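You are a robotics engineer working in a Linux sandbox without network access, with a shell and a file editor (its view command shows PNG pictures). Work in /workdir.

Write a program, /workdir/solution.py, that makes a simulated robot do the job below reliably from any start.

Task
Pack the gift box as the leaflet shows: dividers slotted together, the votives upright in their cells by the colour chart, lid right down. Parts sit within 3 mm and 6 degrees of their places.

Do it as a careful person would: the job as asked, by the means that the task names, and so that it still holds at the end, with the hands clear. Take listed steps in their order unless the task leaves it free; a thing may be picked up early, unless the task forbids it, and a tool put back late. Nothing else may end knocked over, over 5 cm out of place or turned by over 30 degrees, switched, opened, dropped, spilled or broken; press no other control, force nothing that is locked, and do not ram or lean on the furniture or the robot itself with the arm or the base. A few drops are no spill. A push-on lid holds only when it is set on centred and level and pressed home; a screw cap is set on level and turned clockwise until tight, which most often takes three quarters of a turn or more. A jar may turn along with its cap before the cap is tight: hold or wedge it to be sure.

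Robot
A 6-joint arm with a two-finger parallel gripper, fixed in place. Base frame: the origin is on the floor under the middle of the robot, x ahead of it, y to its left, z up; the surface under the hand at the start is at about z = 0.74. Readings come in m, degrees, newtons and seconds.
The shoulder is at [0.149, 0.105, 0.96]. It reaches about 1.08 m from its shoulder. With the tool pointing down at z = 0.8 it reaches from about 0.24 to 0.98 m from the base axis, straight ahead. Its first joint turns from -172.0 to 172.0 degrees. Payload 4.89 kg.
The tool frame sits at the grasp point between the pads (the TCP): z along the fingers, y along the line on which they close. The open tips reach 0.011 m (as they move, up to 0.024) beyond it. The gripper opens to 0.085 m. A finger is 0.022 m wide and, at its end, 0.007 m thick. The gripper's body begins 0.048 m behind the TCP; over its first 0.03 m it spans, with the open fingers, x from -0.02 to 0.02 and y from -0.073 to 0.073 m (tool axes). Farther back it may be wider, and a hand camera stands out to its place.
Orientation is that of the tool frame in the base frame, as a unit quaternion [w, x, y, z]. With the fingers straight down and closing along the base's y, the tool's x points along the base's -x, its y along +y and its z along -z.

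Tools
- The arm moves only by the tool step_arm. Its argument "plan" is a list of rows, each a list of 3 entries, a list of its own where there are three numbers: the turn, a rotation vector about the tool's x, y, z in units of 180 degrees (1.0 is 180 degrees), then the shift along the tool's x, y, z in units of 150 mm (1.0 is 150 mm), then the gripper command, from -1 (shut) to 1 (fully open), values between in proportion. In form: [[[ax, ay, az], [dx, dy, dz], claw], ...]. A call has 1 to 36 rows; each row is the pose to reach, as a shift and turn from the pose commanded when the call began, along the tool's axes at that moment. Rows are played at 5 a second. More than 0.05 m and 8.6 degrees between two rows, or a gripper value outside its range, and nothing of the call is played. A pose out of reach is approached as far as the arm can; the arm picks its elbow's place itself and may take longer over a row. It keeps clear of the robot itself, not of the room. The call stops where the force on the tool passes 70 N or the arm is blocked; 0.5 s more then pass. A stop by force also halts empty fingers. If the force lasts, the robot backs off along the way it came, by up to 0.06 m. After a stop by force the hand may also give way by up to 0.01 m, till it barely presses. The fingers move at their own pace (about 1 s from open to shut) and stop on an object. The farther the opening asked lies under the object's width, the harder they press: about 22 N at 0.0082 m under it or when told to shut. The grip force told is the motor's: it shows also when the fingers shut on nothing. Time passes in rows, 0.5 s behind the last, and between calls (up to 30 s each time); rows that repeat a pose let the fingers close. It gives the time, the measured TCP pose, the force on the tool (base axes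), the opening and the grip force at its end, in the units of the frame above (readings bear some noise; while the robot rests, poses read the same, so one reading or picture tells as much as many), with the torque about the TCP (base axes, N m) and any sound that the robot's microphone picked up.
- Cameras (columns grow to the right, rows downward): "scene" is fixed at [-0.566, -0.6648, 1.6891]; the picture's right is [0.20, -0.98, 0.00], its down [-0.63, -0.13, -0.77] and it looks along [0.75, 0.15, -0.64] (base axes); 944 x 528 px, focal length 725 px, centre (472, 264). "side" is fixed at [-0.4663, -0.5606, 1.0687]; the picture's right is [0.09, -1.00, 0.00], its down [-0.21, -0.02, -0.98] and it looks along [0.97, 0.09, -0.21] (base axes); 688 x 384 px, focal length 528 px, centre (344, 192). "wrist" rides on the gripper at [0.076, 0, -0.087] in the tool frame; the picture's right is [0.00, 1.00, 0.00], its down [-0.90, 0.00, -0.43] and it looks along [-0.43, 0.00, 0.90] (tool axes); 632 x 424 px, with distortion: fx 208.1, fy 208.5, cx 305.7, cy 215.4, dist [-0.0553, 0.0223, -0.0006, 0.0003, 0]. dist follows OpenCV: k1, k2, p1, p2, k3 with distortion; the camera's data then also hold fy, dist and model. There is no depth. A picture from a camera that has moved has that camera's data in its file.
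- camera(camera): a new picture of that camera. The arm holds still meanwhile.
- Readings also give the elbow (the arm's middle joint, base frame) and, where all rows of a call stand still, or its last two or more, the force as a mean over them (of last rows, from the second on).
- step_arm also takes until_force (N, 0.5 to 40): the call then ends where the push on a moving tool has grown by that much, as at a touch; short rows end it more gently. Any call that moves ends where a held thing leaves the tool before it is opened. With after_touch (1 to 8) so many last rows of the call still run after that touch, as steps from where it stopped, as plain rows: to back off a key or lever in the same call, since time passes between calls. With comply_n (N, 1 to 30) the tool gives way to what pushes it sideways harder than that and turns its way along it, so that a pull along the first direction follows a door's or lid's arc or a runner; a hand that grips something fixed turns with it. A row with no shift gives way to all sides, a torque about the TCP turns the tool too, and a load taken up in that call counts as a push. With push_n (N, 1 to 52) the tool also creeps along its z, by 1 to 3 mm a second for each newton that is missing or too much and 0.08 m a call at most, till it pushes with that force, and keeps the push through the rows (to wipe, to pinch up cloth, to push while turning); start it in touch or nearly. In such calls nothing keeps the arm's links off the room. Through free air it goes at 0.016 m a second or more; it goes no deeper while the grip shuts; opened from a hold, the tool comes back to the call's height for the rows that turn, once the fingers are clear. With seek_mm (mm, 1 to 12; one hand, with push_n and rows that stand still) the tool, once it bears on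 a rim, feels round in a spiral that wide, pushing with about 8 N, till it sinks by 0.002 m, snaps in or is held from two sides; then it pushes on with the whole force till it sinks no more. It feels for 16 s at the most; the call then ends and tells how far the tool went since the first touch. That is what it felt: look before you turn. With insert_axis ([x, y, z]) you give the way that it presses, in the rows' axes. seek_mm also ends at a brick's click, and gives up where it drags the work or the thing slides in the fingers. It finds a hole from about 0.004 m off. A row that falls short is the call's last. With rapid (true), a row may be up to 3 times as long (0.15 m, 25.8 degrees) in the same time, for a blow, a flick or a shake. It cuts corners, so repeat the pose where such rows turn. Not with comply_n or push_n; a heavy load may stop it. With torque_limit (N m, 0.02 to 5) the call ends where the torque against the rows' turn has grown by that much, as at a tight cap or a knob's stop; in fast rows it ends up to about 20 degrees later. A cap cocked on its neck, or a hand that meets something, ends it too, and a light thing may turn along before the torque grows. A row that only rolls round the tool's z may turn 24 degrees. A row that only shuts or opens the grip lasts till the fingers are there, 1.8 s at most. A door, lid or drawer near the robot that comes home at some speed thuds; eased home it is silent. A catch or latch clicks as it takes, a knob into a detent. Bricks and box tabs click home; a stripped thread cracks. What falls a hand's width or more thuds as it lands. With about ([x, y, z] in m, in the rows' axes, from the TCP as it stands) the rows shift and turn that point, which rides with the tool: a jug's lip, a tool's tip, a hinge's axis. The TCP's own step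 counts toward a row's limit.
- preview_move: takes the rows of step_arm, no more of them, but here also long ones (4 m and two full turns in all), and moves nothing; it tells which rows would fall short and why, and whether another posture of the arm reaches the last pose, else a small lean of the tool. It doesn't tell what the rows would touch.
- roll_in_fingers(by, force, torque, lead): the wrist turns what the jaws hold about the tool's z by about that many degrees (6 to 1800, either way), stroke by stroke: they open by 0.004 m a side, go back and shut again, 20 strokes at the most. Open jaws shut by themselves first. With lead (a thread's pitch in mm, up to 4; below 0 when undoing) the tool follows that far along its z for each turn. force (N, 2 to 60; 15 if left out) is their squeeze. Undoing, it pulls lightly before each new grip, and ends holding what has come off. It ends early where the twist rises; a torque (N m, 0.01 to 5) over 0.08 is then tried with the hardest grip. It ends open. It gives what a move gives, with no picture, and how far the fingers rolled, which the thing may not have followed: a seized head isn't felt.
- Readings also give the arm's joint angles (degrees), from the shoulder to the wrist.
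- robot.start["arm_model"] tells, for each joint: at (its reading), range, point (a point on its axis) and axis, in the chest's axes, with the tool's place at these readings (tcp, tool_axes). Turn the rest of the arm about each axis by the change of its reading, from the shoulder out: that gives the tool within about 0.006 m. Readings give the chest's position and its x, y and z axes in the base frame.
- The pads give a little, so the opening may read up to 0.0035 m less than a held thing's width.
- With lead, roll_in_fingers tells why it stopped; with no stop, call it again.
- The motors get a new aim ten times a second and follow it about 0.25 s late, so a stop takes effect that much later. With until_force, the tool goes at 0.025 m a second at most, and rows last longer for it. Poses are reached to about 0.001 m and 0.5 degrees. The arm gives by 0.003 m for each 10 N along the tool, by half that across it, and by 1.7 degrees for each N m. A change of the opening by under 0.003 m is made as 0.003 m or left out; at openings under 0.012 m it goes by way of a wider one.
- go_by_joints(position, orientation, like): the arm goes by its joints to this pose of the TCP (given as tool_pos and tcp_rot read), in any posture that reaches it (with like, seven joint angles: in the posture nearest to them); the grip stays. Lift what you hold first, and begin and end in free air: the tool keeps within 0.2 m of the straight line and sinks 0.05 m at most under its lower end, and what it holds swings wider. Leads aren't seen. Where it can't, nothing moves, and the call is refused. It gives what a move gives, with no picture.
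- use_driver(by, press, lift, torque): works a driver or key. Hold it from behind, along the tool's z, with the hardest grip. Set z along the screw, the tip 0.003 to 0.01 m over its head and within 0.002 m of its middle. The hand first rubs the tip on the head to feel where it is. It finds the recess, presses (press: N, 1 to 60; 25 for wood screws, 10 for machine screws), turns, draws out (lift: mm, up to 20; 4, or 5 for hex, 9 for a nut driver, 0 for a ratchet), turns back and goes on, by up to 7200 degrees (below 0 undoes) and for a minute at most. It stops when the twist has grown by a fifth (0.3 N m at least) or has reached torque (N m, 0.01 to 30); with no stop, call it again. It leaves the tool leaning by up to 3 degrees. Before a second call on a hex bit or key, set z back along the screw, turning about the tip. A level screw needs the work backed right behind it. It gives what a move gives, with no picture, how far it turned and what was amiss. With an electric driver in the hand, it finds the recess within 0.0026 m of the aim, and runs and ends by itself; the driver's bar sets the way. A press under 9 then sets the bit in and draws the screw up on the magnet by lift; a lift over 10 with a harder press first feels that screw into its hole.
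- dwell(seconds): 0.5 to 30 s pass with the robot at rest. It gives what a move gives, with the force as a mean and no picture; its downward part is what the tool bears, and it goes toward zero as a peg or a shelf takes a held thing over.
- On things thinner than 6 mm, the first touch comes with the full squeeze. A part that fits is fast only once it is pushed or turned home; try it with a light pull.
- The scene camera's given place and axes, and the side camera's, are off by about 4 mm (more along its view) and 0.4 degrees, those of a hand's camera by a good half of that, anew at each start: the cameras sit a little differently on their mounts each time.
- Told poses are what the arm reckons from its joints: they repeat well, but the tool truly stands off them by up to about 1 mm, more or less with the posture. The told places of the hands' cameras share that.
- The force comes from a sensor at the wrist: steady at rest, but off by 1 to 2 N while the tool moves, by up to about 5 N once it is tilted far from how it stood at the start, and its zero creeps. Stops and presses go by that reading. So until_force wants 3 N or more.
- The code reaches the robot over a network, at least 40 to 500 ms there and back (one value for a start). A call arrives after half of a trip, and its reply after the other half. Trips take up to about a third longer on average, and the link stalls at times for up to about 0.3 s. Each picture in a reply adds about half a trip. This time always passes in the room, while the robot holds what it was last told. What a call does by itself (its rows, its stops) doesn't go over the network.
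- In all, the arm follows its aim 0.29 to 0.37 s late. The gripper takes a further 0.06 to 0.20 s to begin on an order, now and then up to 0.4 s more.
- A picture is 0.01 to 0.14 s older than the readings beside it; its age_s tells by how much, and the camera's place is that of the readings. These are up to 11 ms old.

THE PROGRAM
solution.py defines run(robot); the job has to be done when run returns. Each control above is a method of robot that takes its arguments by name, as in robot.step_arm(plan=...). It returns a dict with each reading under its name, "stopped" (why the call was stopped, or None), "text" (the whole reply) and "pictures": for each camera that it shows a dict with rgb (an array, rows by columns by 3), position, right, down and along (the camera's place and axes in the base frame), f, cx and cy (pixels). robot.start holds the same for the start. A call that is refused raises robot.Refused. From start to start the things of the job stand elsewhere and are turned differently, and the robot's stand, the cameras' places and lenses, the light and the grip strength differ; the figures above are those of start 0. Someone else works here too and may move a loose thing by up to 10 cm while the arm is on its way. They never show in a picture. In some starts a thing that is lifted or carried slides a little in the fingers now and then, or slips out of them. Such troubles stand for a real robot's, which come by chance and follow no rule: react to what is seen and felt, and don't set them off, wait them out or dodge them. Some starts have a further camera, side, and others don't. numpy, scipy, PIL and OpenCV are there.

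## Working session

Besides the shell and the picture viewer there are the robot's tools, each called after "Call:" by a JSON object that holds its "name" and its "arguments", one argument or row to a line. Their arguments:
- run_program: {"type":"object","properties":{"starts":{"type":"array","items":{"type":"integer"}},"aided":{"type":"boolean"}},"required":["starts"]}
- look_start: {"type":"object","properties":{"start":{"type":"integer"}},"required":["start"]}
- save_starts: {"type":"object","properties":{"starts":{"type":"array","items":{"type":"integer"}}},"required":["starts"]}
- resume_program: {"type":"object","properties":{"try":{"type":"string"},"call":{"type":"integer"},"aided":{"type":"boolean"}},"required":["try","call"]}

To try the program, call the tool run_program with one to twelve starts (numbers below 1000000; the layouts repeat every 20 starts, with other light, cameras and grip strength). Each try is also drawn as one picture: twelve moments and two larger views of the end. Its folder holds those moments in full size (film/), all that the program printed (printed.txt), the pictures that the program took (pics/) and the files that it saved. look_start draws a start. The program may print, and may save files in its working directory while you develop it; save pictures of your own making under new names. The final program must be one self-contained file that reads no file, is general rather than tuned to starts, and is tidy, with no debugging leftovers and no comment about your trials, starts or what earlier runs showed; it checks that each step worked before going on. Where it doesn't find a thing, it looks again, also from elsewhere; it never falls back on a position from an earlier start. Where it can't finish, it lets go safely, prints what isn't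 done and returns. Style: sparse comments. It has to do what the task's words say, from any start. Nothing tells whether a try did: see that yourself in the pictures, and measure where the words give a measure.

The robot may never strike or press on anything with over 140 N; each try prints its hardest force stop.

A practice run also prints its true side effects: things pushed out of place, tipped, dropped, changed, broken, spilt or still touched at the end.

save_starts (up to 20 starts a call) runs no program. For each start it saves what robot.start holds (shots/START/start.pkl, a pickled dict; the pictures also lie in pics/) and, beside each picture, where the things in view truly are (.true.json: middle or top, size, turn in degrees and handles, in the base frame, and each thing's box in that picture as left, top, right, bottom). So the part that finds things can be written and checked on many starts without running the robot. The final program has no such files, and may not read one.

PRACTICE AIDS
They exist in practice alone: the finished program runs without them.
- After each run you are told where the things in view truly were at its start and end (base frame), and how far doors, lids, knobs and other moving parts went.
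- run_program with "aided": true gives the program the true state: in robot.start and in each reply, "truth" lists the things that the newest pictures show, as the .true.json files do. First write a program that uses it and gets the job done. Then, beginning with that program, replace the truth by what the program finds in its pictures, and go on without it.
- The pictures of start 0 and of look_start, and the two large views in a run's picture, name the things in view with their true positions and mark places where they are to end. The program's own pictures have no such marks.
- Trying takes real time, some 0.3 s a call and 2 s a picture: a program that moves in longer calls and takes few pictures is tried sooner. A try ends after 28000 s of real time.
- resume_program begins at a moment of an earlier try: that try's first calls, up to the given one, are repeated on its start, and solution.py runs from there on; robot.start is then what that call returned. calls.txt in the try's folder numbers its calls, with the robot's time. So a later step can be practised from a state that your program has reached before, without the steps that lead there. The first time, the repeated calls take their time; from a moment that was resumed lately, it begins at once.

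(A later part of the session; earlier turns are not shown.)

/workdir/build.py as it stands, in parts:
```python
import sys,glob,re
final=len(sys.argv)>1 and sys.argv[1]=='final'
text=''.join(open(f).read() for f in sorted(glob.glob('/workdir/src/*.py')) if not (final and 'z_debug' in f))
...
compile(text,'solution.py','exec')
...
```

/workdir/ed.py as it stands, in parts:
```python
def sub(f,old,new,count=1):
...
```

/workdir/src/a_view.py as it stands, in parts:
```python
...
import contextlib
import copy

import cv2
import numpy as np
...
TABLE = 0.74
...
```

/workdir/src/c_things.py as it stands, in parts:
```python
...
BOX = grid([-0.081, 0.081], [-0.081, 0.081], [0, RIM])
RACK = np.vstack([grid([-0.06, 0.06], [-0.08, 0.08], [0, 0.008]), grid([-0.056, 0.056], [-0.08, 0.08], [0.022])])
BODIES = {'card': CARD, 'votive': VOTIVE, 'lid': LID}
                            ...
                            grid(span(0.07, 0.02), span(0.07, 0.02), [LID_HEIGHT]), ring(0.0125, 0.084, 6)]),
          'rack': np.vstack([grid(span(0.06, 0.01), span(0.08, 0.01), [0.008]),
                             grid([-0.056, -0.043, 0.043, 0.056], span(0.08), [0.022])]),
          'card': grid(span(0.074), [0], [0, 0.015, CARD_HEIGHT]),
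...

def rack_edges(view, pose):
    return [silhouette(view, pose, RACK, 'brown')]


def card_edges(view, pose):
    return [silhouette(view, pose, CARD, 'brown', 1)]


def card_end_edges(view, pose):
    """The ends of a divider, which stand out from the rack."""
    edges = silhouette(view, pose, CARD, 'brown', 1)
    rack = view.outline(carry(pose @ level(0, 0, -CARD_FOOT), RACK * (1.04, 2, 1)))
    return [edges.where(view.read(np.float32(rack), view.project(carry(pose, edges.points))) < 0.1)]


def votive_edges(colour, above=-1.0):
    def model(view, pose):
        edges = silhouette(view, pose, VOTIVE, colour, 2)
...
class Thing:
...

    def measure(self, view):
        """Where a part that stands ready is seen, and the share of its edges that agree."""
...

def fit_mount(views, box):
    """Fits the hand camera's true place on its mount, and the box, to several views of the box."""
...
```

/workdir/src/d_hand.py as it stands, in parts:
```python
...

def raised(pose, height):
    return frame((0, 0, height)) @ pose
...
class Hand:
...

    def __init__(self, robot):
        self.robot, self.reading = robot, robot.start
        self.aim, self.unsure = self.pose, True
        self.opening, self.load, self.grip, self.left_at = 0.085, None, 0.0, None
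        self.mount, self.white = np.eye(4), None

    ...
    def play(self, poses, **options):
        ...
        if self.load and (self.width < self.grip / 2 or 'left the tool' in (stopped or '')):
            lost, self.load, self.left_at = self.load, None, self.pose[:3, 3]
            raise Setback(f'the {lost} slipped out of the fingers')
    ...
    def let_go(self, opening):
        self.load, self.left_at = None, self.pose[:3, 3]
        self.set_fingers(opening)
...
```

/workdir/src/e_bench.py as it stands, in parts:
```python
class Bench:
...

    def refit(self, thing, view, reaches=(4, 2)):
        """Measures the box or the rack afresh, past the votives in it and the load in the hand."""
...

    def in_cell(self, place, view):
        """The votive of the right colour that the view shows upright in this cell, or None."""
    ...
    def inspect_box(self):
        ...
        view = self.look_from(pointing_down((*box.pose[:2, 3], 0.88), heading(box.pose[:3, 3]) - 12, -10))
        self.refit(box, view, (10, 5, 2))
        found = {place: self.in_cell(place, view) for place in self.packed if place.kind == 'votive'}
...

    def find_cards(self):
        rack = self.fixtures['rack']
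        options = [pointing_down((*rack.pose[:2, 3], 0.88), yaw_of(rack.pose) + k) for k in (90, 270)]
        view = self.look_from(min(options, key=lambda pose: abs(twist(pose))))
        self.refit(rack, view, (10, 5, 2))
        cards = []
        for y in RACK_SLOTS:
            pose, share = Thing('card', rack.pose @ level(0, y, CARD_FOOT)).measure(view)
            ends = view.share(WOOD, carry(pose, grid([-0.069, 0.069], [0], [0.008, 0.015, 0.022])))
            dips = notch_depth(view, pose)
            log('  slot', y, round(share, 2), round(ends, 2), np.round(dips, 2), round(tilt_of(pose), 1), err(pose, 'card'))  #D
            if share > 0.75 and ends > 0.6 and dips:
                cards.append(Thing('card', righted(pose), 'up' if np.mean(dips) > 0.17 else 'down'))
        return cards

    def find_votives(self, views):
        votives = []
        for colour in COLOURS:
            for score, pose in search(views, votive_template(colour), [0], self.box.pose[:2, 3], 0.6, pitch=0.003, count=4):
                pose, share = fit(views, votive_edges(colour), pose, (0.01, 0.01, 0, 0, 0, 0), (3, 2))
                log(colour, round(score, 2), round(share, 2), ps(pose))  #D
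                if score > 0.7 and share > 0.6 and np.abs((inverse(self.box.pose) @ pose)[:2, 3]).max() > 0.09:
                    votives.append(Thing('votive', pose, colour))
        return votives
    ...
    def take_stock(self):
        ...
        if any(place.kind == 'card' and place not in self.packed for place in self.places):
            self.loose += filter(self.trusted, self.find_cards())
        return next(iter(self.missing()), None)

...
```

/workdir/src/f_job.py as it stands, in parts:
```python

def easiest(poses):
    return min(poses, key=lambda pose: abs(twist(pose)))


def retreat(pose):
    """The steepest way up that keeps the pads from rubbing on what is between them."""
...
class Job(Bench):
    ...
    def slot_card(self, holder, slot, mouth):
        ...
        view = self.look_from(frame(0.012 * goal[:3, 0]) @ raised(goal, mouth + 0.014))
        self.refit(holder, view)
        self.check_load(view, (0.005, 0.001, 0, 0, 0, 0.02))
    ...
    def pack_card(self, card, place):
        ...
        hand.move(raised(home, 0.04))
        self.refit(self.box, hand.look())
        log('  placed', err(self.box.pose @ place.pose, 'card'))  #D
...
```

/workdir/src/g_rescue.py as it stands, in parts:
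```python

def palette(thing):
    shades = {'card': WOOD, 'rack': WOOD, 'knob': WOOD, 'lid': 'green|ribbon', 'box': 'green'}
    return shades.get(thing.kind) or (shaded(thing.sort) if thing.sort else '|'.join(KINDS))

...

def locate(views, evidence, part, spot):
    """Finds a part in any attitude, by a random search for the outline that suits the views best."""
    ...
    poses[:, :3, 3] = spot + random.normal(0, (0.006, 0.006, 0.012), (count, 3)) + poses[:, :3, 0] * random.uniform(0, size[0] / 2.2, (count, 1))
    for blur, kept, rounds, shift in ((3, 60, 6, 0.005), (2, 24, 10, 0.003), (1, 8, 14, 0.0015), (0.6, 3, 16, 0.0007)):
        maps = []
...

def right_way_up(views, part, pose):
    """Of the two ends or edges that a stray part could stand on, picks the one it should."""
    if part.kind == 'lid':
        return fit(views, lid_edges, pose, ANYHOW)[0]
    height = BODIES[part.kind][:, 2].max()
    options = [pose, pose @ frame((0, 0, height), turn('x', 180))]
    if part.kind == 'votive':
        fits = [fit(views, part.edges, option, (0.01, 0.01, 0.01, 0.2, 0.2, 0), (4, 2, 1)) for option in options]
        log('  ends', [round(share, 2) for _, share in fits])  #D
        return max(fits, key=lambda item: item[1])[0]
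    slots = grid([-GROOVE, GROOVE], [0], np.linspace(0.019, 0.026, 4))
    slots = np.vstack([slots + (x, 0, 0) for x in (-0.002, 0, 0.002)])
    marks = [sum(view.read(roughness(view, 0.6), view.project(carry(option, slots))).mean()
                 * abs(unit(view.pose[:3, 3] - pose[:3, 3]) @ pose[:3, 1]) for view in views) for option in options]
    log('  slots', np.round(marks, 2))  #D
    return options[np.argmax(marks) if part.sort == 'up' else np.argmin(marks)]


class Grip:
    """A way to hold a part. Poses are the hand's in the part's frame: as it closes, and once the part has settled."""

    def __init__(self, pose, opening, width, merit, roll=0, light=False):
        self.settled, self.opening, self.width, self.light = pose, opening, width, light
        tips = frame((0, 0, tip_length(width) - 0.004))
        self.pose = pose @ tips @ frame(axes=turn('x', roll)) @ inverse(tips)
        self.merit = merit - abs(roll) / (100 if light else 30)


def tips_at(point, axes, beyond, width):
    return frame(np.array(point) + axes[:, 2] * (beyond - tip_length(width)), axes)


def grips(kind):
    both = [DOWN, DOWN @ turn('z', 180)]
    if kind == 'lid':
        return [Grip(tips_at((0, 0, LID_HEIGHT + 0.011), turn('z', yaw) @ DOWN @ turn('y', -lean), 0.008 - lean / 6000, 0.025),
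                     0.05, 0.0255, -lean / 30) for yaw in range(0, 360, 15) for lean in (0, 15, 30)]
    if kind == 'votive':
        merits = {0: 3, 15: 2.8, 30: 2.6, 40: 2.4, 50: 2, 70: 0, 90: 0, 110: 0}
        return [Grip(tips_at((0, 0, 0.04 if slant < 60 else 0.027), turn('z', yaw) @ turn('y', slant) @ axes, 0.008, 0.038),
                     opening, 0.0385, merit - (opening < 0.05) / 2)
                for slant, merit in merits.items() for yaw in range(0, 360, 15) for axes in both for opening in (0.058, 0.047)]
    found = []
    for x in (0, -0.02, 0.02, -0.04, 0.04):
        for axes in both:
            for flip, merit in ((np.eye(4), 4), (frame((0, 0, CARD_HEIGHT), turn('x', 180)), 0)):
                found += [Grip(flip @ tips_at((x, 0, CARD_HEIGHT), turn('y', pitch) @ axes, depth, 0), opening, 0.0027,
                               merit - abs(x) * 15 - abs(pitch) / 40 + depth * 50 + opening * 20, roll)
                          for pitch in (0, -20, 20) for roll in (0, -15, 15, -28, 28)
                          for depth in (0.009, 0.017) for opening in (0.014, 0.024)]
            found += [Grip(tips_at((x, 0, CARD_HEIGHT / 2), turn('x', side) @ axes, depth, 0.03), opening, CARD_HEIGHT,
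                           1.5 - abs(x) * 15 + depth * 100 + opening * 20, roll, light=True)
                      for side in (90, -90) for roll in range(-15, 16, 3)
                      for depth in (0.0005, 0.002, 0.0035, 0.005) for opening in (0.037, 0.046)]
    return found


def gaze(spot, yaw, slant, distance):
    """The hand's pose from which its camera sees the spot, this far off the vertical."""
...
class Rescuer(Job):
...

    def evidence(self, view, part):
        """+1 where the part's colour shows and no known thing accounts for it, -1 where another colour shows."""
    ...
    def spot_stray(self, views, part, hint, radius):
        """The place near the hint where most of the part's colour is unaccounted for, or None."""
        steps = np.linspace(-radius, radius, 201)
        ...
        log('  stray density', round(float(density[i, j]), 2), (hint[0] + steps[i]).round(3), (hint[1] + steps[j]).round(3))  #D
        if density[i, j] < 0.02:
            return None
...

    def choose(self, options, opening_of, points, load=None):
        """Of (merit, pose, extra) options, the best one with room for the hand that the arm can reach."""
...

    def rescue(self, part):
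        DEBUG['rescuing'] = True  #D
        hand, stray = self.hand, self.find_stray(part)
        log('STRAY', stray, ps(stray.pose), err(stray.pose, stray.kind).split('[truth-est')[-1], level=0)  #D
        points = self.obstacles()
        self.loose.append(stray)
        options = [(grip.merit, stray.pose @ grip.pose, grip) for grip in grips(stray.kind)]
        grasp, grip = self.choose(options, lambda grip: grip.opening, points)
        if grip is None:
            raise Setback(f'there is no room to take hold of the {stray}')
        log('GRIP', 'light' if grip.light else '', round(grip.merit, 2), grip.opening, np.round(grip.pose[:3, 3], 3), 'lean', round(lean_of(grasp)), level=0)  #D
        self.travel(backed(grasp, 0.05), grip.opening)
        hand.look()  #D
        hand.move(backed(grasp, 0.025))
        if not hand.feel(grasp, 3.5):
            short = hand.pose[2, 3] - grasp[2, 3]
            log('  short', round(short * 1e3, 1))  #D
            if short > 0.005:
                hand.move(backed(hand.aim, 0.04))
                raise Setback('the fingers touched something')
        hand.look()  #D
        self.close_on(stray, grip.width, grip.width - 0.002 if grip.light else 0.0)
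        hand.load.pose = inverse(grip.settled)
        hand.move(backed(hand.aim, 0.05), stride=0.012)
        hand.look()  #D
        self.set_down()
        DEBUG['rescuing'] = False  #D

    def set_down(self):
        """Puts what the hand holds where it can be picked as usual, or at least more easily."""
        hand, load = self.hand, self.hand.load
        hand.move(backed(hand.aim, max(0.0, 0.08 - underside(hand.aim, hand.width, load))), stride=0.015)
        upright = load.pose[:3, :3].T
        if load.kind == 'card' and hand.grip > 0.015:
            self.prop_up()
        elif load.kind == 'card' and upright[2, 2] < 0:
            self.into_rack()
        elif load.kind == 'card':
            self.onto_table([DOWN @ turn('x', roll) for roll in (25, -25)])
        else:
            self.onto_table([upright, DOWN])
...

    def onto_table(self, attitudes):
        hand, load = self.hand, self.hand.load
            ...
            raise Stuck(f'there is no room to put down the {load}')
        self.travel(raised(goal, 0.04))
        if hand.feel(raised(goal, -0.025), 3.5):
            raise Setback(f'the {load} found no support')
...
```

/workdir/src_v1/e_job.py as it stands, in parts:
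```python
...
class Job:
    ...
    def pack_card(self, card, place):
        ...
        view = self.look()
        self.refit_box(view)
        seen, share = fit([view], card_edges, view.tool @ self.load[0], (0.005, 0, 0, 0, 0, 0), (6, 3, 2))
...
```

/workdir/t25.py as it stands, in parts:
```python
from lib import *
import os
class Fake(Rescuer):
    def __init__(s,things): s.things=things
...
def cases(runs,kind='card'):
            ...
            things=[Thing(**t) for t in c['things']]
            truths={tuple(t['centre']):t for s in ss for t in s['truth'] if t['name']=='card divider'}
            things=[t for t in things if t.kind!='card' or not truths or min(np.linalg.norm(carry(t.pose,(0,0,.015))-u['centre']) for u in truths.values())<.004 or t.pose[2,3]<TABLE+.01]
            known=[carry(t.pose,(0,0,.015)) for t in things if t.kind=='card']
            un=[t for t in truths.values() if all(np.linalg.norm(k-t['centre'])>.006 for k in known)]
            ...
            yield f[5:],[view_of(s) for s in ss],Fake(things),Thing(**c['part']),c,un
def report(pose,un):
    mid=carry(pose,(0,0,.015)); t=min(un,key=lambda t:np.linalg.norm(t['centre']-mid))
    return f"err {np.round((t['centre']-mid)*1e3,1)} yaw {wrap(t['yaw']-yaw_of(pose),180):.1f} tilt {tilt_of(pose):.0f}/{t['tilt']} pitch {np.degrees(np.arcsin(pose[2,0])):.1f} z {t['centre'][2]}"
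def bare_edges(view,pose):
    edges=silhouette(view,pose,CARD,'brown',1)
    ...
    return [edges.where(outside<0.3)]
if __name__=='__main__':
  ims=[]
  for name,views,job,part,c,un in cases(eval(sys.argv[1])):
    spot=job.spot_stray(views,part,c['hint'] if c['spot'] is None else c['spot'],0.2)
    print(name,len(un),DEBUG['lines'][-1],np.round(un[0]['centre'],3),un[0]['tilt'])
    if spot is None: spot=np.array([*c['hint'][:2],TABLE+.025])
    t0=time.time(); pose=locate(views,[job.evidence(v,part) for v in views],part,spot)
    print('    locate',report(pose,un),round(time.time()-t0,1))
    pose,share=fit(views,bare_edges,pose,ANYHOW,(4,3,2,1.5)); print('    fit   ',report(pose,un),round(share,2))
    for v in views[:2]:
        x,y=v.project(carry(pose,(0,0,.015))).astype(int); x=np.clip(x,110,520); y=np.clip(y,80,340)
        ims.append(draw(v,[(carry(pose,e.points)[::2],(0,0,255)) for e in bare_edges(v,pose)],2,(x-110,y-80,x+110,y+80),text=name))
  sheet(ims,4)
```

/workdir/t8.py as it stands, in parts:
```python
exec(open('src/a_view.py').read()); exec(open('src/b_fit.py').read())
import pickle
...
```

View /workdir/pics/a.png

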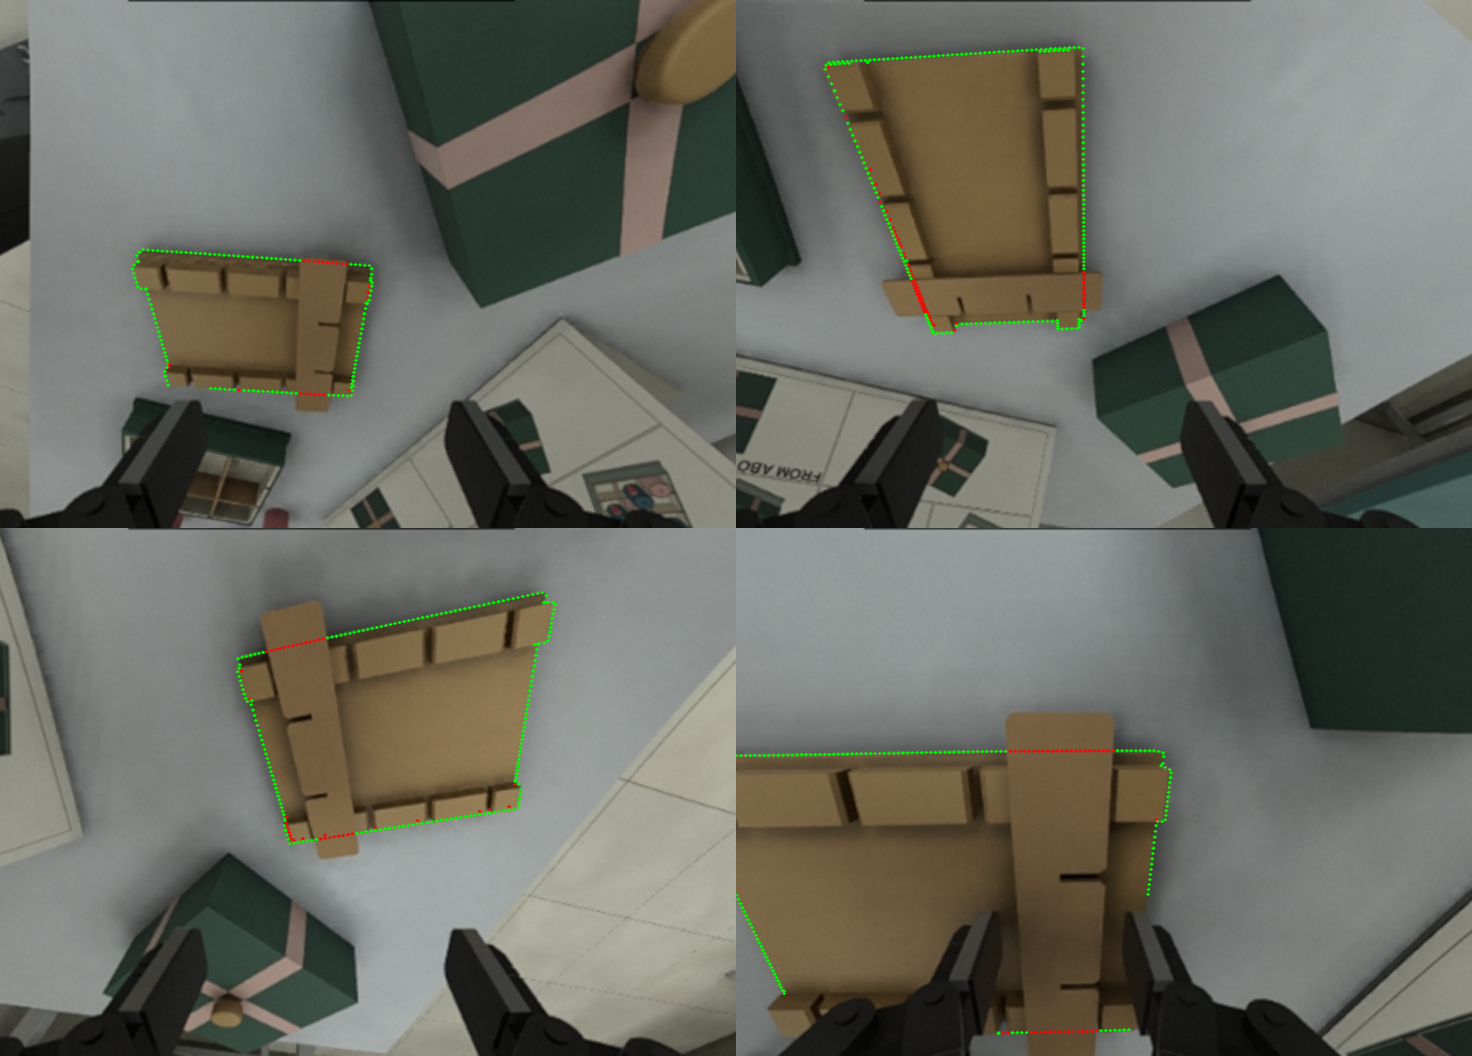

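```bash
cd /workdir && cp -r src src_v2 && python3 - <<'EOF'
from ed import *
# models
sub('c_things.py',"RACK = np.vstack([grid([-0.06, 0.06], [-0.08, 0.08], [0, 0.008]), grid([-0.056, 0.056], [-0.08, 0.08], [0.022])])",
"""RACK_PARTS = [grid(xs, [-0.0803, 0.0803], zs) for xs, zs in (
    ((-0.06, 0.06), (0, 0.009)), ((-0.056, -0.04), (0.009, 0.0195)), ((0.04, 0.056), (0.009, 0.0195)))]
RACK = np.vstack(RACK_PARTS) * (1, 1, 1.1)""")
sub('c_things.py',"""grid(span(0.06, 0.01), span(0.08, 0.01), [0.008]),
                             grid([-0.056, -0.043, 0.043, 0.056], span(0.08), [0.022])]),""",
"""grid(span(0.06), span(0.08), [0.009]),
                             grid([-0.056, -0.04, 0.04, 0.056], span(0.08), [0.022])]),""")
block('c_things.py','def rack_edges','def card_end_edges','''def rack_edges(view, pose):
    mask = np.bitwise_or.reduce([view.outline(carry(pose, part)) for part in RACK_PARTS])
    inner = np.float32(cv2.erode(mask, np.ones((5, 5))))
    outlines = [silhouette(view, pose, part, 'brown') for part in RACK_PARTS]
    return [edges.where(view.read(inner, view.project(carry(pose, edges.points))) < 0.5) for edges in outlines]


def card_edges(view, pose):
    """The parts of a divider's outline that aren't seen against card or wood."""
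    edges = silhouette(view, pose, CARD, 'brown', 1)
    pixels = view.project(carry(pose, edges.points))
    normal = unit(view.project(carry(pose, edges.points + 1e-4 * edges.along)) - pixels)[:, ::-1] * (1, -1)
    sides = [view.read(view.layer(WOOD), pixels + step * normal) for step in (-5, 5)]
    return [edges.where(np.minimum(*sides) < 0.3)]


''')
block('c_things.py','    def measure(self, view)','def fit_mount','''    def measure(self, *views):
        """Where a part that stands ready is seen, and the share of its edges that agree."""
        if self.kind != 'card':
            return fit(views, self.edges, self.pose, (0.02, 0.02, 0, 0, 0, 0.2 * (self.kind == 'lid')), (9, 4, 2))
        starts = [self.pose @ frame(axes=turn('x', lean)) for lean in (0, -9, 9)]
        fits = [fit(views, card_end_edges, start, (0.01, 0.003, 0.0002, 0.05, 0, 0.02)) for start in starts]
        return max(fits, key=lambda item: round(item[1], 1))


''')
# bench
block('e_bench.py','    def refit(self, thing','    def in_cell','''    def refit_box(self, view, reaches=(4, 2)):
        """Measures the box afresh, past the votives in it and the load in the hand."""
        box = self.box
        bodies = [carry(box.pose @ place.pose, VOTIVE * 1.05) for place in self.packed if place.kind == 'votive']
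        view = view.without(bodies + self.hand.load_bodies(view.tool))
        pose, share = fit([view], box_edges, box.pose, (0.01, 0.01, 0.0005, 0, 0, 0.1), reaches)
        log('  refit', box, round(share, 2), 'shift', np.round((pose - box.pose)[:3, 3] * 1e3, 1), round(wrap(yaw_of(pose) - yaw_of(box.pose)), 2), err(pose, 'box'))  #D
        if share < 0.6:
            raise Setback('the box is not where it was')
        box.pose = at_height(pose, np.clip(pose[2, 3], TABLE - 0.001, TABLE + 0.001))

''')
sub('e_bench.py','self.refit(box, view, (10, 5, 2))','self.refit_box(view, (10, 5, 2))')
block('e_bench.py','    def find_cards','    def find_votives','''    def find_cards(self):
        """Measures the rack. Returns the dividers that stand properly in it."""
        rack = self.fixtures['rack']
        above = easiest(pointing_down((*rack.pose[:2, 3], 0.88), yaw_of(rack.pose) + k) for k in (90, 270))
        views = [self.look_from(frame(above[:3, 0] * shift) @ above) for shift in (0.08, 0)]
        views = [view.without(self.hand.load_bodies(view.tool)) for view in views]
        starts = [rack.pose @ level(0, y, 0) for y in (0, -0.012, 0.012, -0.024, 0.024)]
        pose, share = max((fit(views, rack_edges, start, (0.01, 0.01, 0, 0, 0, 0.1), (10, 5, 2)) for start in starts),
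                          key=lambda item: item[1])
        log('  refit', rack, round(share, 2), 'shift', np.round((pose - rack.pose)[:3, 3] * 1e3, 1), round(wrap(yaw_of(pose) - yaw_of(rack.pose)), 2), err(pose, 'rack'))  #D
        if share < 0.35:
            raise Setback('the rack is not where it was')
        rack.pose, cards = pose, []
        for y in RACK_SLOTS:
            pose, share = Thing('card', rack.pose @ level(0, y, CARD_FOOT)).measure(*views)
            ends = views[1].share(WOOD, carry(pose, grid([-0.069, 0.069], [0], [0.008, 0.015, 0.022])))
            dips = notch_depth(views[1], pose)
            log('  slot', y, round(share, 2), round(ends, 2), np.round(dips, 2), round(tilt_of(pose), 1), err(pose, 'card'))  #D
            if share > 0.75 and ends > 0.6 and dips:
                cards.append(Thing('card', righted(pose), 'up' if np.mean(dips) > 0.17 else 'down'))
        return cards

''')
sub('e_bench.py',"""            self.loose += filter(self.trusted, self.find_cards())
""","""            for card in sorted(self.find_cards(), key=lambda card: -apart(card.pose, self.hand.left_at)):
                if self.trusted(card) and any(card.like(place) for place in self.missing()):
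                    self.loose.append(card)
""")
# hand
sub('d_hand.py',"self.opening, self.load, self.grip, self.left_at = 0.085, None, 0.0, None","self.opening, self.load, self.grip, self.left_at = 0.085, None, 0.0, self.pose")
sub('d_hand.py',"lost, self.load, self.left_at = self.load, None, self.pose[:3, 3]","lost, self.load, self.left_at = self.load, None, self.pose")
sub('d_hand.py',"self.load, self.left_at = None, self.pose[:3, 3]","self.load, self.left_at = None, self.pose")
sub('d_hand.py',"def raised(pose","""def easiest(poses):
    return min(poses, key=lambda pose: abs(twist(pose)))


def raised(pose""")
block('f_job.py','def easiest','def retreat','')
sub('f_job.py',"self.refit(holder, view)","""if holder is self.box:
            self.refit_box(view)""")
sub('f_job.py',"self.refit(self.box, ","self.refit_box(",0)
EOF
python3 - <<'EOF'
import sys; sys.path.insert(0,'/workdir')
from ed import *
block('g_rescue.py','def locate','    for blur, kept','''def locate(views, evidence, part, cloud, random):
    """Finds a part in any attitude near a cloud of points, by a random search for the outline that suits best."""
    body, count = BODIES[part.kind], 3000
    middle, size = (body.min(0) + body.max(0)) / 2, np.ptp(body, axis=0)
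    body = (body - middle)[::3 if part.kind == 'votive' else 1]
    first, second = random.choice(cloud, (2, count)) + random.normal(0, 0.003, (2, count, 3))
    yaws = np.arctan2(*(second - first)[:, 1::-1].T)
    angles = np.c_[yaws, random.normal(0, 0.2, count), random.normal(0, 0.3 if part.kind == 'lid' else 3, count)]
    poses = np.tile(np.eye(4), (count, 1, 1))
    poses[:, :3, :3] = Rotation.from_euler('ZYX', angles).as_matrix()
    slack = np.maximum(size[0] - np.linalg.norm(second - first, axis=1), 0) / 2
    poses[:, :3, 3] = (first + second) / 2 + poses[:, :3, 0] * random.uniform(-slack, slack)[:, None]
''')
block('g_rescue.py','def right_way_up','class Grip','''def right_way_up(views, part, pose):
    """Refines a stray part's pose and picks the end or edge it should stand on. Also gives the edges' agreement."""
    if part.kind == 'lid':
        return fit(views, lid_edges, pose, ANYHOW)
    flip = frame((0, 0, BODIES[part.kind][:, 2].max()), turn('x', 180))
    if part.kind == 'votive':
        fits = [fit(views, part.edges, start, (0.01, 0.01, 0.01, 0.2, 0.2, 0), (4, 2, 1)) for start in (pose, pose @ flip)]
        log('  ends', [round(share, 2) for _, share in fits])  #D
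        return max(fits, key=lambda item: item[1])
    pose, share = fit(views, card_edges, pose, ANYHOW, (4, 3, 2, 1.5))
    options = [pose, pose @ flip]
    slots = grid([-GROOVE, GROOVE], [0], np.linspace(0.019, 0.026, 4))
    slots = np.vstack([slots + (x, 0, 0) for x in (-0.002, 0, 0.002)])
    marks = [sum(view.read(roughness(view, 0.6), view.project(carry(option, slots))).mean()
                 * abs(unit(view.pose[:3, 3] - pose[:3, 3]) @ pose[:3, 1]) for view in views) for option in options]
    log('  slots', np.round(marks, 2), round(share, 2))  #D
    return options[np.argmax(marks) if part.sort == 'up' else np.argmin(marks)], share


''')
block('g_rescue.py','class Grip','def gaze','''class Grip:
    """A way to hold a part, as poses of the hand in the part's frame.

    The hand goes in at `entry` and closes at `closing`; once the part has swung into the fingers it has it at `hold`.
    """

    def __init__(self, hold, opening, width, merit, entry=None, closing=None):
        self.hold, self.opening, self.width, self.merit = hold, opening, width, merit
        self.entry, self.closing = (hold if pose is None else pose for pose in (entry, closing))
        self.light = width == CARD_HEIGHT


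def tips_at(point, axes, beyond, width):
    return frame(np.array(point) + axes[:, 2] * (beyond - tip_length(width)), axes)


def face_grips():
    """Grips on a divider's faces. A hand that comes at an angle first lifts the near edge with one pad."""
    flips = ((np.eye(4), 4), (frame((0, 0, CARD_HEIGHT), turn('x', 180)), 0))
    rolls = (0, -15, 15, -30, 30, -40, 40, -50, 50)
    for (flip, merit), axes, x, pitch, roll, depth, opening in itertools.product(
            flips, BOTH_WAYS, (0, -0.02, 0.02, -0.04, 0.04), (0, -20, 20), rolls, (0.009, 0.017), (0.014, 0.024)):
        edge, angle = np.array([x, 0, CARD_HEIGHT]), np.radians(abs(roll))
        aside = min(opening / 2 - 0.0025, CARD_HEIGHT * np.sin(angle))
        if opening / 2 + aside - depth * np.tan(angle) > 0.005:
            hold, swing = tips_at(edge, turn('y', pitch) @ axes, depth, 0), frame(axes=turn('x', roll))
            closing = swing @ hold
            entry = frame(edge - carry(swing, edge) - np.sign(roll) * aside * swing[:3, 1]) @ closing
            worth = merit - abs(x) * 15 - abs(pitch) / 40 - abs(roll) / 25 + depth * 50 + opening * 20
            yield Grip(flip @ hold, opening, 0.0027, worth, flip @ entry, flip @ closing)


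def edge_grips(merit):
    """Light grips across a divider that lies flat."""
    for axes, side, x, depth, opening in itertools.product(
            BOTH_WAYS, (90, -90), (0, -0.02, 0.02, -0.04, 0.04), (0.001, 0.0025, 0.004), (0.037, 0.046)):
        yield Grip(tips_at((x, 0, CARD_HEIGHT / 2), turn('x', side) @ axes, depth, CARD_HEIGHT), opening, CARD_HEIGHT,
                   merit - abs(x) * 15 + depth * 100 + opening * 20)


def grips(part):
    if part.kind == 'lid':
        return [Grip(tips_at((0, 0, LID_HEIGHT + 0.011), turn('z', yaw) @ DOWN @ turn('y', -lean), 0.008 - lean / 6000, 0.025),
                     0.05, 0.0255, -lean / 30) for yaw in range(0, 360, 15) for lean in (0, 15, 30)]
    if part.kind == 'votive':
        merits = {0: 3, 15: 2.8, 30: 2.6, 40: 2.4, 50: 2, 70: 0, 90: 0, 110: 0}
        return [Grip(tips_at((0, 0, 0.04 if slant < 60 else 0.027), turn('z', yaw) @ turn('y', slant) @ axes, 0.008, 0.038),
                     opening, 0.0385, merit - (opening < 0.05) / 2)
                for slant, merit in merits.items() for yaw in range(0, 360, 15)
                for axes in BOTH_WAYS for opening in (0.058, 0.047)]
    on_lid = part.pose[2, 3] > TABLE + LID_HEIGHT - 0.003
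    return [*face_grips(), *edge_grips(-1.5 if on_lid else 1.5)]


''')
sub('g_rescue.py','\n\ndef palette',"\n\nBOTH_WAYS = (DOWN, DOWN @ turn('z', 180))\n\n\ndef palette")
sub('a_view.py','import copy\n','import copy\nimport itertools\n')
sub('g_rescue.py','''    def evidence(self, view, part):''','''    def __init__(self, robot):
        super().__init__(robot)
        self.random = np.random.default_rng(0)

    def evidence(self, view, part):''')
sub('g_rescue.py','"""The place near the hint where most of the part\'s colour is unaccounted for, or None."""','"""The cloud of points near the hint where most of the part\'s colour is unaccounted for, or None."""')
block('g_rescue.py',"        if density[i, j] < 0.02:","    def choose",'''        if density[i, j] < 0.008:
            return None
        layers, rows, columns = np.nonzero(planes)
        near = np.hypot(steps[rows] - steps[i], steps[columns] - steps[j]) < (0.04 if part.kind == 'votive' else 0.16)
        return np.c_[hint[0] + steps[rows], hint[1] + steps[columns], TABLE + 0.002 + 0.006 * layers][near]

    def find_stray(self, part):
        hint = np.append(self.hand.left_at[:2, 3], TABLE + 0.025)
        cloud = self.spot_stray(self.views, part, hint, 0.55)
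        if cloud is None:
            cloud = self.spot_stray(self.views + self.overviews(hint, wide=True), part, hint, 0.7)
        spot = hint if cloud is None else cloud.mean(0)
        first = len(DEBUG['shots'])  #D
        views = self.close_views(spot, part)
        cloud = self.spot_stray(views, part, spot, 0.2)
        pickle.dump(dict(first=first, count=len(views), spot=spot, hint=hint, part=vars(part), things=[vars(t) for t in self.everything() if t is not part]), open(f'stray{first}.pkl', 'wb'))  #D
        evidence, fits = [self.evidence(view, part) for view in views], [(None, 0.0)]
        while cloud is not None and len(fits) < 5 and fits[-1][1] < 0.8:
            fits.append(right_way_up(views, part, locate(views, evidence, part, cloud, self.random)))
        pose, share = max(fits, key=lambda item: item[1])
        if share < 0.45:
            raise Setback(f'the {part} was not found')
        return part.at(pose)

    def close_views(self, spot, part):
        """Views from all round the spot, a little different each time."""
        views, points = [], self.obstacles()
        distance = {'votive': 0.21, 'card': 0.24, 'lid': 0.33}[part.kind]
        for yaw, slant in np.array([(-80, 30), (0, 35), (0, 5), (80, 30)]) + self.random.uniform(-1, 1, (4, 2)) * (15, 4):
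            options = [gaze(spot, heading(spot) - 24 + yaw * share, slant, distance + extra)
                       for share in (1, 0.7, 0.4) for extra in (0, 0.05)]
            usable = (pose for pose in options if clearance(pose, 0.085, points) > 0.02 and self.hand.reaches(pose))
            views += [self.look_from(pose) for pose in itertools.islice(usable, 1)]
        return views

''')
block('g_rescue.py',"    def rescue","    def onto_table",'''    def rescue(self, part):
        DEBUG['rescuing'] = True  #D
        hand, stray = self.hand, self.find_stray(part)
        log('STRAY', stray, ps(stray.pose), err(stray.pose, stray.kind).split('[truth-est')[-1], level=0)  #D
        points = self.obstacles()
        self.loose.append(stray)
        options = [(grip.merit, stray.pose @ grip.entry, grip) for grip in grips(stray)]
        entry, grip = self.choose(options, lambda grip: grip.opening, points)
        if grip is None:
            self.drag(stray, points)
            return
        log('GRIP', 'light' if grip.light else '', round(grip.merit, 2), grip.opening, np.round(grip.hold[:3, 3], 3), 'lean', round(lean_of(entry)), 'roll', round(angle_between(grip.hold, grip.entry)), level=0)  #D
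        self.descend(entry, grip.opening, 0.005)
        hand.look()  #D
        hand.move(hand.aim @ inverse(grip.entry) @ grip.closing, stride=0.005)
        hand.look()  #D
        self.close_on(stray, grip.width, grip.width - 0.002 if grip.light else 0.0)
        hand.load.pose = inverse(grip.hold)
        hand.move(backed(hand.aim, 0.05), stride=0.012)
        hand.look()  #D
        self.set_down()
        DEBUG['rescuing'] = False  #D

    def descend(self, goal, opening, slack):
        """Takes the empty hand down to the goal, or to a touch within the slack of it."""
        hand = self.hand
        self.travel(backed(goal, 0.05), opening)
        hand.move(backed(goal, 0.025))
        if not hand.feel(goal, 3.5):
            log('  short', np.round((hand.pose - goal)[:3, 3] * 1e3, 1), hand.reading['contact_force'])  #D
            if hand.pose[2, 3] > goal[2, 3] + slack:
                hand.move(backed(hand.aim, 0.04))
                raise Setback('the fingers touched something')

    def drag(self, stray, points):
        """Draws a part that lies too close to something into the open, with the fingertips on top of it."""
        hand, body = self.hand, carry(stray.pose, SOLIDS[stray.kind])
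        tree, middle = KDTree(points[points[:, 2] > body[:, 2].min() + 0.001]), body.mean(0)
        shift = max(ring(0.02, 0, 24), key=lambda shift: sum(
            np.sort(tree.query(body + shift * share)[0])[:len(body) // 4].mean() for share in (0.2, 0.6, 1)))
        opening = 0.04 if stray.kind == 'card' else 0.0
        top = middle + UP * {'card': 0.00135, 'votive': 0.018, 'lid': 0.04}[stray.kind]
        options = [(0, tips_at(top, turn('z', yaw_of(stray.pose) + k) @ DOWN, 0, opening), None) for k in (90, 270)]
        goal, _ = self.choose(options, lambda _: opening, points)
        if goal is None:
            raise Setback(f'there is no room to take hold of the {stray}')
        log('DRAG', np.round(shift, 3), level=0)  #D
        self.descend(raised(goal, -0.003), opening, 0.02)
        hand.play(waypoints([hand.aim, frame(shift) @ hand.aim], 0.003), push_n=3)
        hand.look()  #D
        hand.left_at = hand.aim = hand.pose
        hand.move(raised(hand.aim, 0.05))

    def set_down(self):
        """Puts what the hand holds where it can be picked as usual, or at least more easily."""
        hand, load = self.hand, self.hand.load
        hand.move(backed(hand.aim, max(0.0, 0.08 - underside(hand.aim, hand.width, load))), stride=0.015)
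        upright = load.pose[:3, :3].T
        if load.kind != 'card':
            self.onto_table([upright, DOWN])
        elif hand.grip > 0.015:
            self.onto_lid() if 'lid' in self.fixtures else self.onto_table([DOWN])
        elif upright[2, 2] < 0:
            self.into_rack()
        else:
            self.onto_table([DOWN @ turn('x', roll) for roll in (25, -25)])

    def into_rack(self):
        cards, rack = self.find_cards(), self.fixtures['rack']
        slots = [level(0, y, CARD_FOOT) for y in RACK_SLOTS]
        free = [slot for slot in slots if all(apart(rack.pose @ slot, card.pose) > 0.02 for card in cards)]
        self.slot_card(rack, max(free or slots, key=lambda slot: apart(rack.pose @ slot, np.eye(4))), 0.01)
        self.release(0.016)

    def lower(self, goal):
        """Lowers the load until something bears it, at about the goal."""
        self.travel(raised(goal, 0.04))
        if self.hand.feel(raised(goal, -0.025), 3.5):
            raise Setback(f'the {self.hand.load} found no support')
        log('  down', np.round((self.hand.pose - goal)[:3, 3] * 1e3, 1), self.hand.reading['contact_force'], ps(goal))  #D
        self.hand.look()  #D

''')
block('g_rescue.py',"        self.travel(raised(goal, 0.04))\n        if hand.feel",None,'''        self.lower(goal)
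        if load.kind == 'lid':
            hand.press(6)
            self.fixtures['lid'] = load.at(goal @ load.pose)
        self.release(opening)
        hand.look()  #D

    def onto_lid(self):
        """Lays a divider that is held by its edges on the lid, its top edge jutting out for a finger to get under."""
        hand, lid, opening = self.hand, self.fixtures['lid'], 0.04
        jutting = frame((0, CARD_HEIGHT - 0.0905, LID_HEIGHT + 0.00135), turn('x', 90))
        cards = [lid.pose @ level(0, 0, 0, side) @ jutting @ level(0, 0, 0, face)
                 for side in range(0, 360, 90) for face in (0, 180)]
        options = [(-3 * card[:2, 2] @ unit(card[:2, 3]), card @ inverse(hand.load.pose), None) for card in cards]
        goal, _ = self.choose(options, lambda _: opening, self.obstacles(lid))
        if goal is None:
            raise Stuck('the lid is out of reach')
        view = self.look_from(raised(goal, 0.06))
        seen, share = lid.measure(view.without(hand.load_bodies(view.tool)))
        log('  lid', round(share, 2), np.round((seen - lid.pose)[:3, 3] * 1e3, 1), err(seen, 'lid'))  #D
        if share < 0.5:
            del self.fixtures['lid']
            raise Setback('the lid is not where it was')
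        goal, lid.pose = seen @ inverse(lid.pose) @ goal, seen
        self.lower(goal)
        self.release(opening)
        hand.look()  #D
''')
EOF
cd /workdir && python3 - <<'EOF'
s=open('t25.py').read()
a=s.index('def bare_edges')
s=s[:a]+'''if __name__=='__main__':
  ims=[]; rng=np.random.default_rng(1); kind=sys.argv[2] if len(sys.argv)>2 else 'card'
  for name,views,job,part,c,un in cases(eval(sys.argv[1]),kind):
    cloud=job.spot_stray(views,part,c['hint'] if c['spot'] is None else c['spot'],0.2)
    print(name,len(un),DEBUG['lines'][-1],np.round(un[0]['centre'],3),un[0]['tilt'])
    if cloud is None: continue
    for k in range(2):
        t0=time.time(); pose,share=right_way_up(views,part,locate(views,[job.evidence(v,part) for v in views],part,cloud,rng))
        print('    ',report(pose,un,kind),round(share,2),round(time.time()-t0,1))
    for v in views[:2]:
        x,y=v.project(carry(pose,(0,0,.015))).astype(int); x=np.clip(x,110,520); y=np.clip(y,80,340)
        ims.append(draw(v,[(carry(pose,e.points)[::2],(0,0,255)) for e in part.at(pose).edges(v,pose)],2,(x-110,y-80,x+110,y+80),text=name))
  sheet(ims,4)
'''
s=s.replace("if t['name']=='card divider'}","if t['name']==NAMES[kind]}").replace("known=[carry(t.pose,(0,0,.015)) for t in things if t.kind=='card']","known=[carry(t.pose,(0,0,HALF[kind])) for t in things if t.kind==kind]")
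s=s.replace("if t.kind!='card' or not","if kind!='card' or t.kind!='card' or not")
s=s.replace("def report(pose,un):\n    mid=carry(pose,(0,0,.015))","def report(pose,un,kind='card'):\n    mid=carry(pose,(0,0,HALF[kind]))")
s=s.replace("import os","import os\nNAMES={'card':'card divider','votive':'votive','lid':'gift lid'};HALF={'card':.015,'votive':.028,'lid':.042}")
open('t25.py','w').write(s)
EOF
python3 t25.py '[16,17,18]'; python3 t25.py '[16,17]' votive | cut -c1-110;  python3 t25.py '[16,17]' lid | cut -c1-110
```

```text
017_start44/stray32.pkl 1   stray density 0.37 0.591 -0.213 [ 0.613 -0.154  0.763] 90
     err [-0.1  0.8 -0.3] yaw -0.2 tilt 88/90 pitch -0.0 z 0.763 0.93 1.4
     err [-0.1  0.8 -0.3] yaw -0.2 tilt 88/90 pitch -0.0 z 0.763 0.93 1.4
018_start44/stray25.pkl 1   stray density 0.06 0.487 -0.192 [ 0.508 -0.141  0.771] 6
     err [-0.8  0.   0.2] yaw -0.0 tilt 5/6 pitch 5.1 z 0.771 0.96 1.3
     err [-0.8  0.   0.2] yaw -0.0 tilt 5/6 pitch 5.1 z 0.771 0.96 1.2
018_start47/stray19.pkl 1   stray density 0.32 0.639 -0.285 [ 0.693 -0.256  0.763] 90
     err [-0.1 -1.4 -0.4] yaw -0.4 tilt 90/90 pitch 0.0 z 0.763 0.97 1.4
     err [-0.1 -1.4 -0.4] yaw -0.4 tilt 90/90 pitch 0.0 z 0.763 0.97 1.4
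018_start47/stray34.pkl 2   stray density 0.23 0.744 -0.184 [ 0.676 -0.209  0.755] 14
     err [ 0.5 -1.1 -0.5] yaw -0.1 tilt 37/38 pitch -0.0 z 0.77 0.97 1.6
     err [ 0.5 -1.1 -0.5] yaw -0.1 tilt 37/38 pitch -0.0 z 0.77 0.97 1.6
018_start47/stray46.pkl 2   stray density 0.6 0.668 -0.196 [ 0.67  -0.197  0.741] 90
     err [ 0.4 -0.7 -0.5] yaw -0.5 tilt 93/90 pitch 0.0 z 0.741 0.98 1.5
     err [ 0.4 -0.7 -0.5] yaw -0.5 tilt 93/90 pitch 0.0 z 0.741 0.98 1.5
018_start48/stray25.pkl 1   stray density 0.4 0.432 -0.183 [ 0.471 -0.138  0.763] 90
     err [-0.5  0.  -0.5] yaw 0.2 tilt 92/90 pitch -0.3 z 0.763 0.97 1.3
     err [-0.5  0.  -0.5] yaw 0.2 tilt 92/90 pitch -0.3 z 0.763 0.97 1.3
018_start49/stray23.pkl 1   stray density 0.03 0.452 -0.14 [ 0.506 -0.11   0.777] 0
     err [ 0.3 -0.1 -0.4] yaw 0.3 tilt 0/0 pitch 0.3 z 0.777 0.94 1.5
     err [ 0.3 -0.1 -0.4] yaw 0.3 tilt 0/0 pitch 0.3 z 0.777 0.94 1.5
018_start49/stray45.pkl 1   stray density 0.08 0.553 -0.062 [ 0.506 -0.098  0.773] 10
     err [1.  0.4 0.1] yaw -0.1 tilt 9/10 pitch 5.4 z 0.773 0.85 1.5
     err [1.  0.4 0.1] yaw -0.1 tilt 9/10 pitch -5.4 z 0.773 0.85 1.5
016_start40/stray47.pkl 1   stray density 0.62 0.446 -0.471 [ 0.445 -0.472  0.776] 0
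     err [-0.6 -0.4  0.3] yaw -78.7 tilt 1/0 pitch -1.3 z 0.776 0.78 1.3
     err [-0.6 -0.4  0.3] yaw -10.2 tilt 1/0 pitch -0.1 z 0.776 0.78 1.3
016_start41/stray52.pkl 1   stray density 0.72 0.37 -0.484 [ 0.371 -0.484  0.759] 88
     err [0.7 0.6 0.2] yaw 0.2 tilt 90/88 pitch 20.3 z 0.759 0.83 1.4
     err [0.7 0.6 0.2] yaw 0.2 tilt 90/88 pitch -2.2 z 0.759 0.83 1.3
016_start41/stray74.pkl 1   stray density 0.72 0.251 -0.446 [ 0.249 -0.448  0.759] 88
     err [-0.1 -0.1 -0.1] yaw -4.9 tilt 90/88 pitch -2.4 z 0.759 0.89 1.2
     err [-0.1 -0.1 -0.2] yaw -4.8 tilt 90/88 pitch -1.9 z 0.759 0.9 1.3
016_start43/stray47.pkl 1   stray density 0.77 0.383 -0.312 [ 0.381 -0.31   0.788] 53
     err [ 0.3 -0.1 -0.6] yaw -46.3 tilt 54/53 pitch 43.7 z 0.788 0.95 1.3
     err [ 0.3 -0.1 -0.6] yaw 3.3 tilt 54/53 pitch 7.3 z 0.788 0.95 1.3
017_start45/stray85.pkl 1   stray density 0.96 0.664 -0.188 [ 0.668 -0.219  0.793] 8
     err [-0.5  0.1 -0.6] yaw 0.4 tilt 8/8 pitch 0.1 z 0.793 0.93 2.4
     err [-0.5  0.1 -0.6] yaw 0.4 tilt 8/8 pitch -0.1 z 0.793 0.93 2.4
017_start46/stray71.pkl 1   stray density 0.97 0.75 -0.21 [ 0.779 -0.209  0.796] 7
     err [-0.6 -0.3 -0.6] yaw 0.3 tilt 7/7 pitch 5.0 z 0.796 0.95 2.2
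     err [-0.6 -0.3 -0.6] yaw -89.2 tilt 7/7 pitch -5.4 z 0.796 0.95 2.1
017_start46/stray104.pkl 1   stray density 0.96 0.54 -0.559 [ 0.532 -0.504  0.815] 19
     err [-0.5  0.4 -0.7] yaw -87.3 tilt 20/19 pitch -8.3 z 0.815 0.85 2.5
     err [-0.5  0.4 -0.7] yaw 0.1 tilt 20/19 pitch -17.6 z 0.815 0.85 2.5
```

```bash
cd /workdir && echo '{"drop": [["card",0.7,0.05,0.35]], "stop": true}' > dev.json && python3 build.py && python3 -c "import ast;ast.parse(open('solution.py').read())"
```

```text
1729 lines
```

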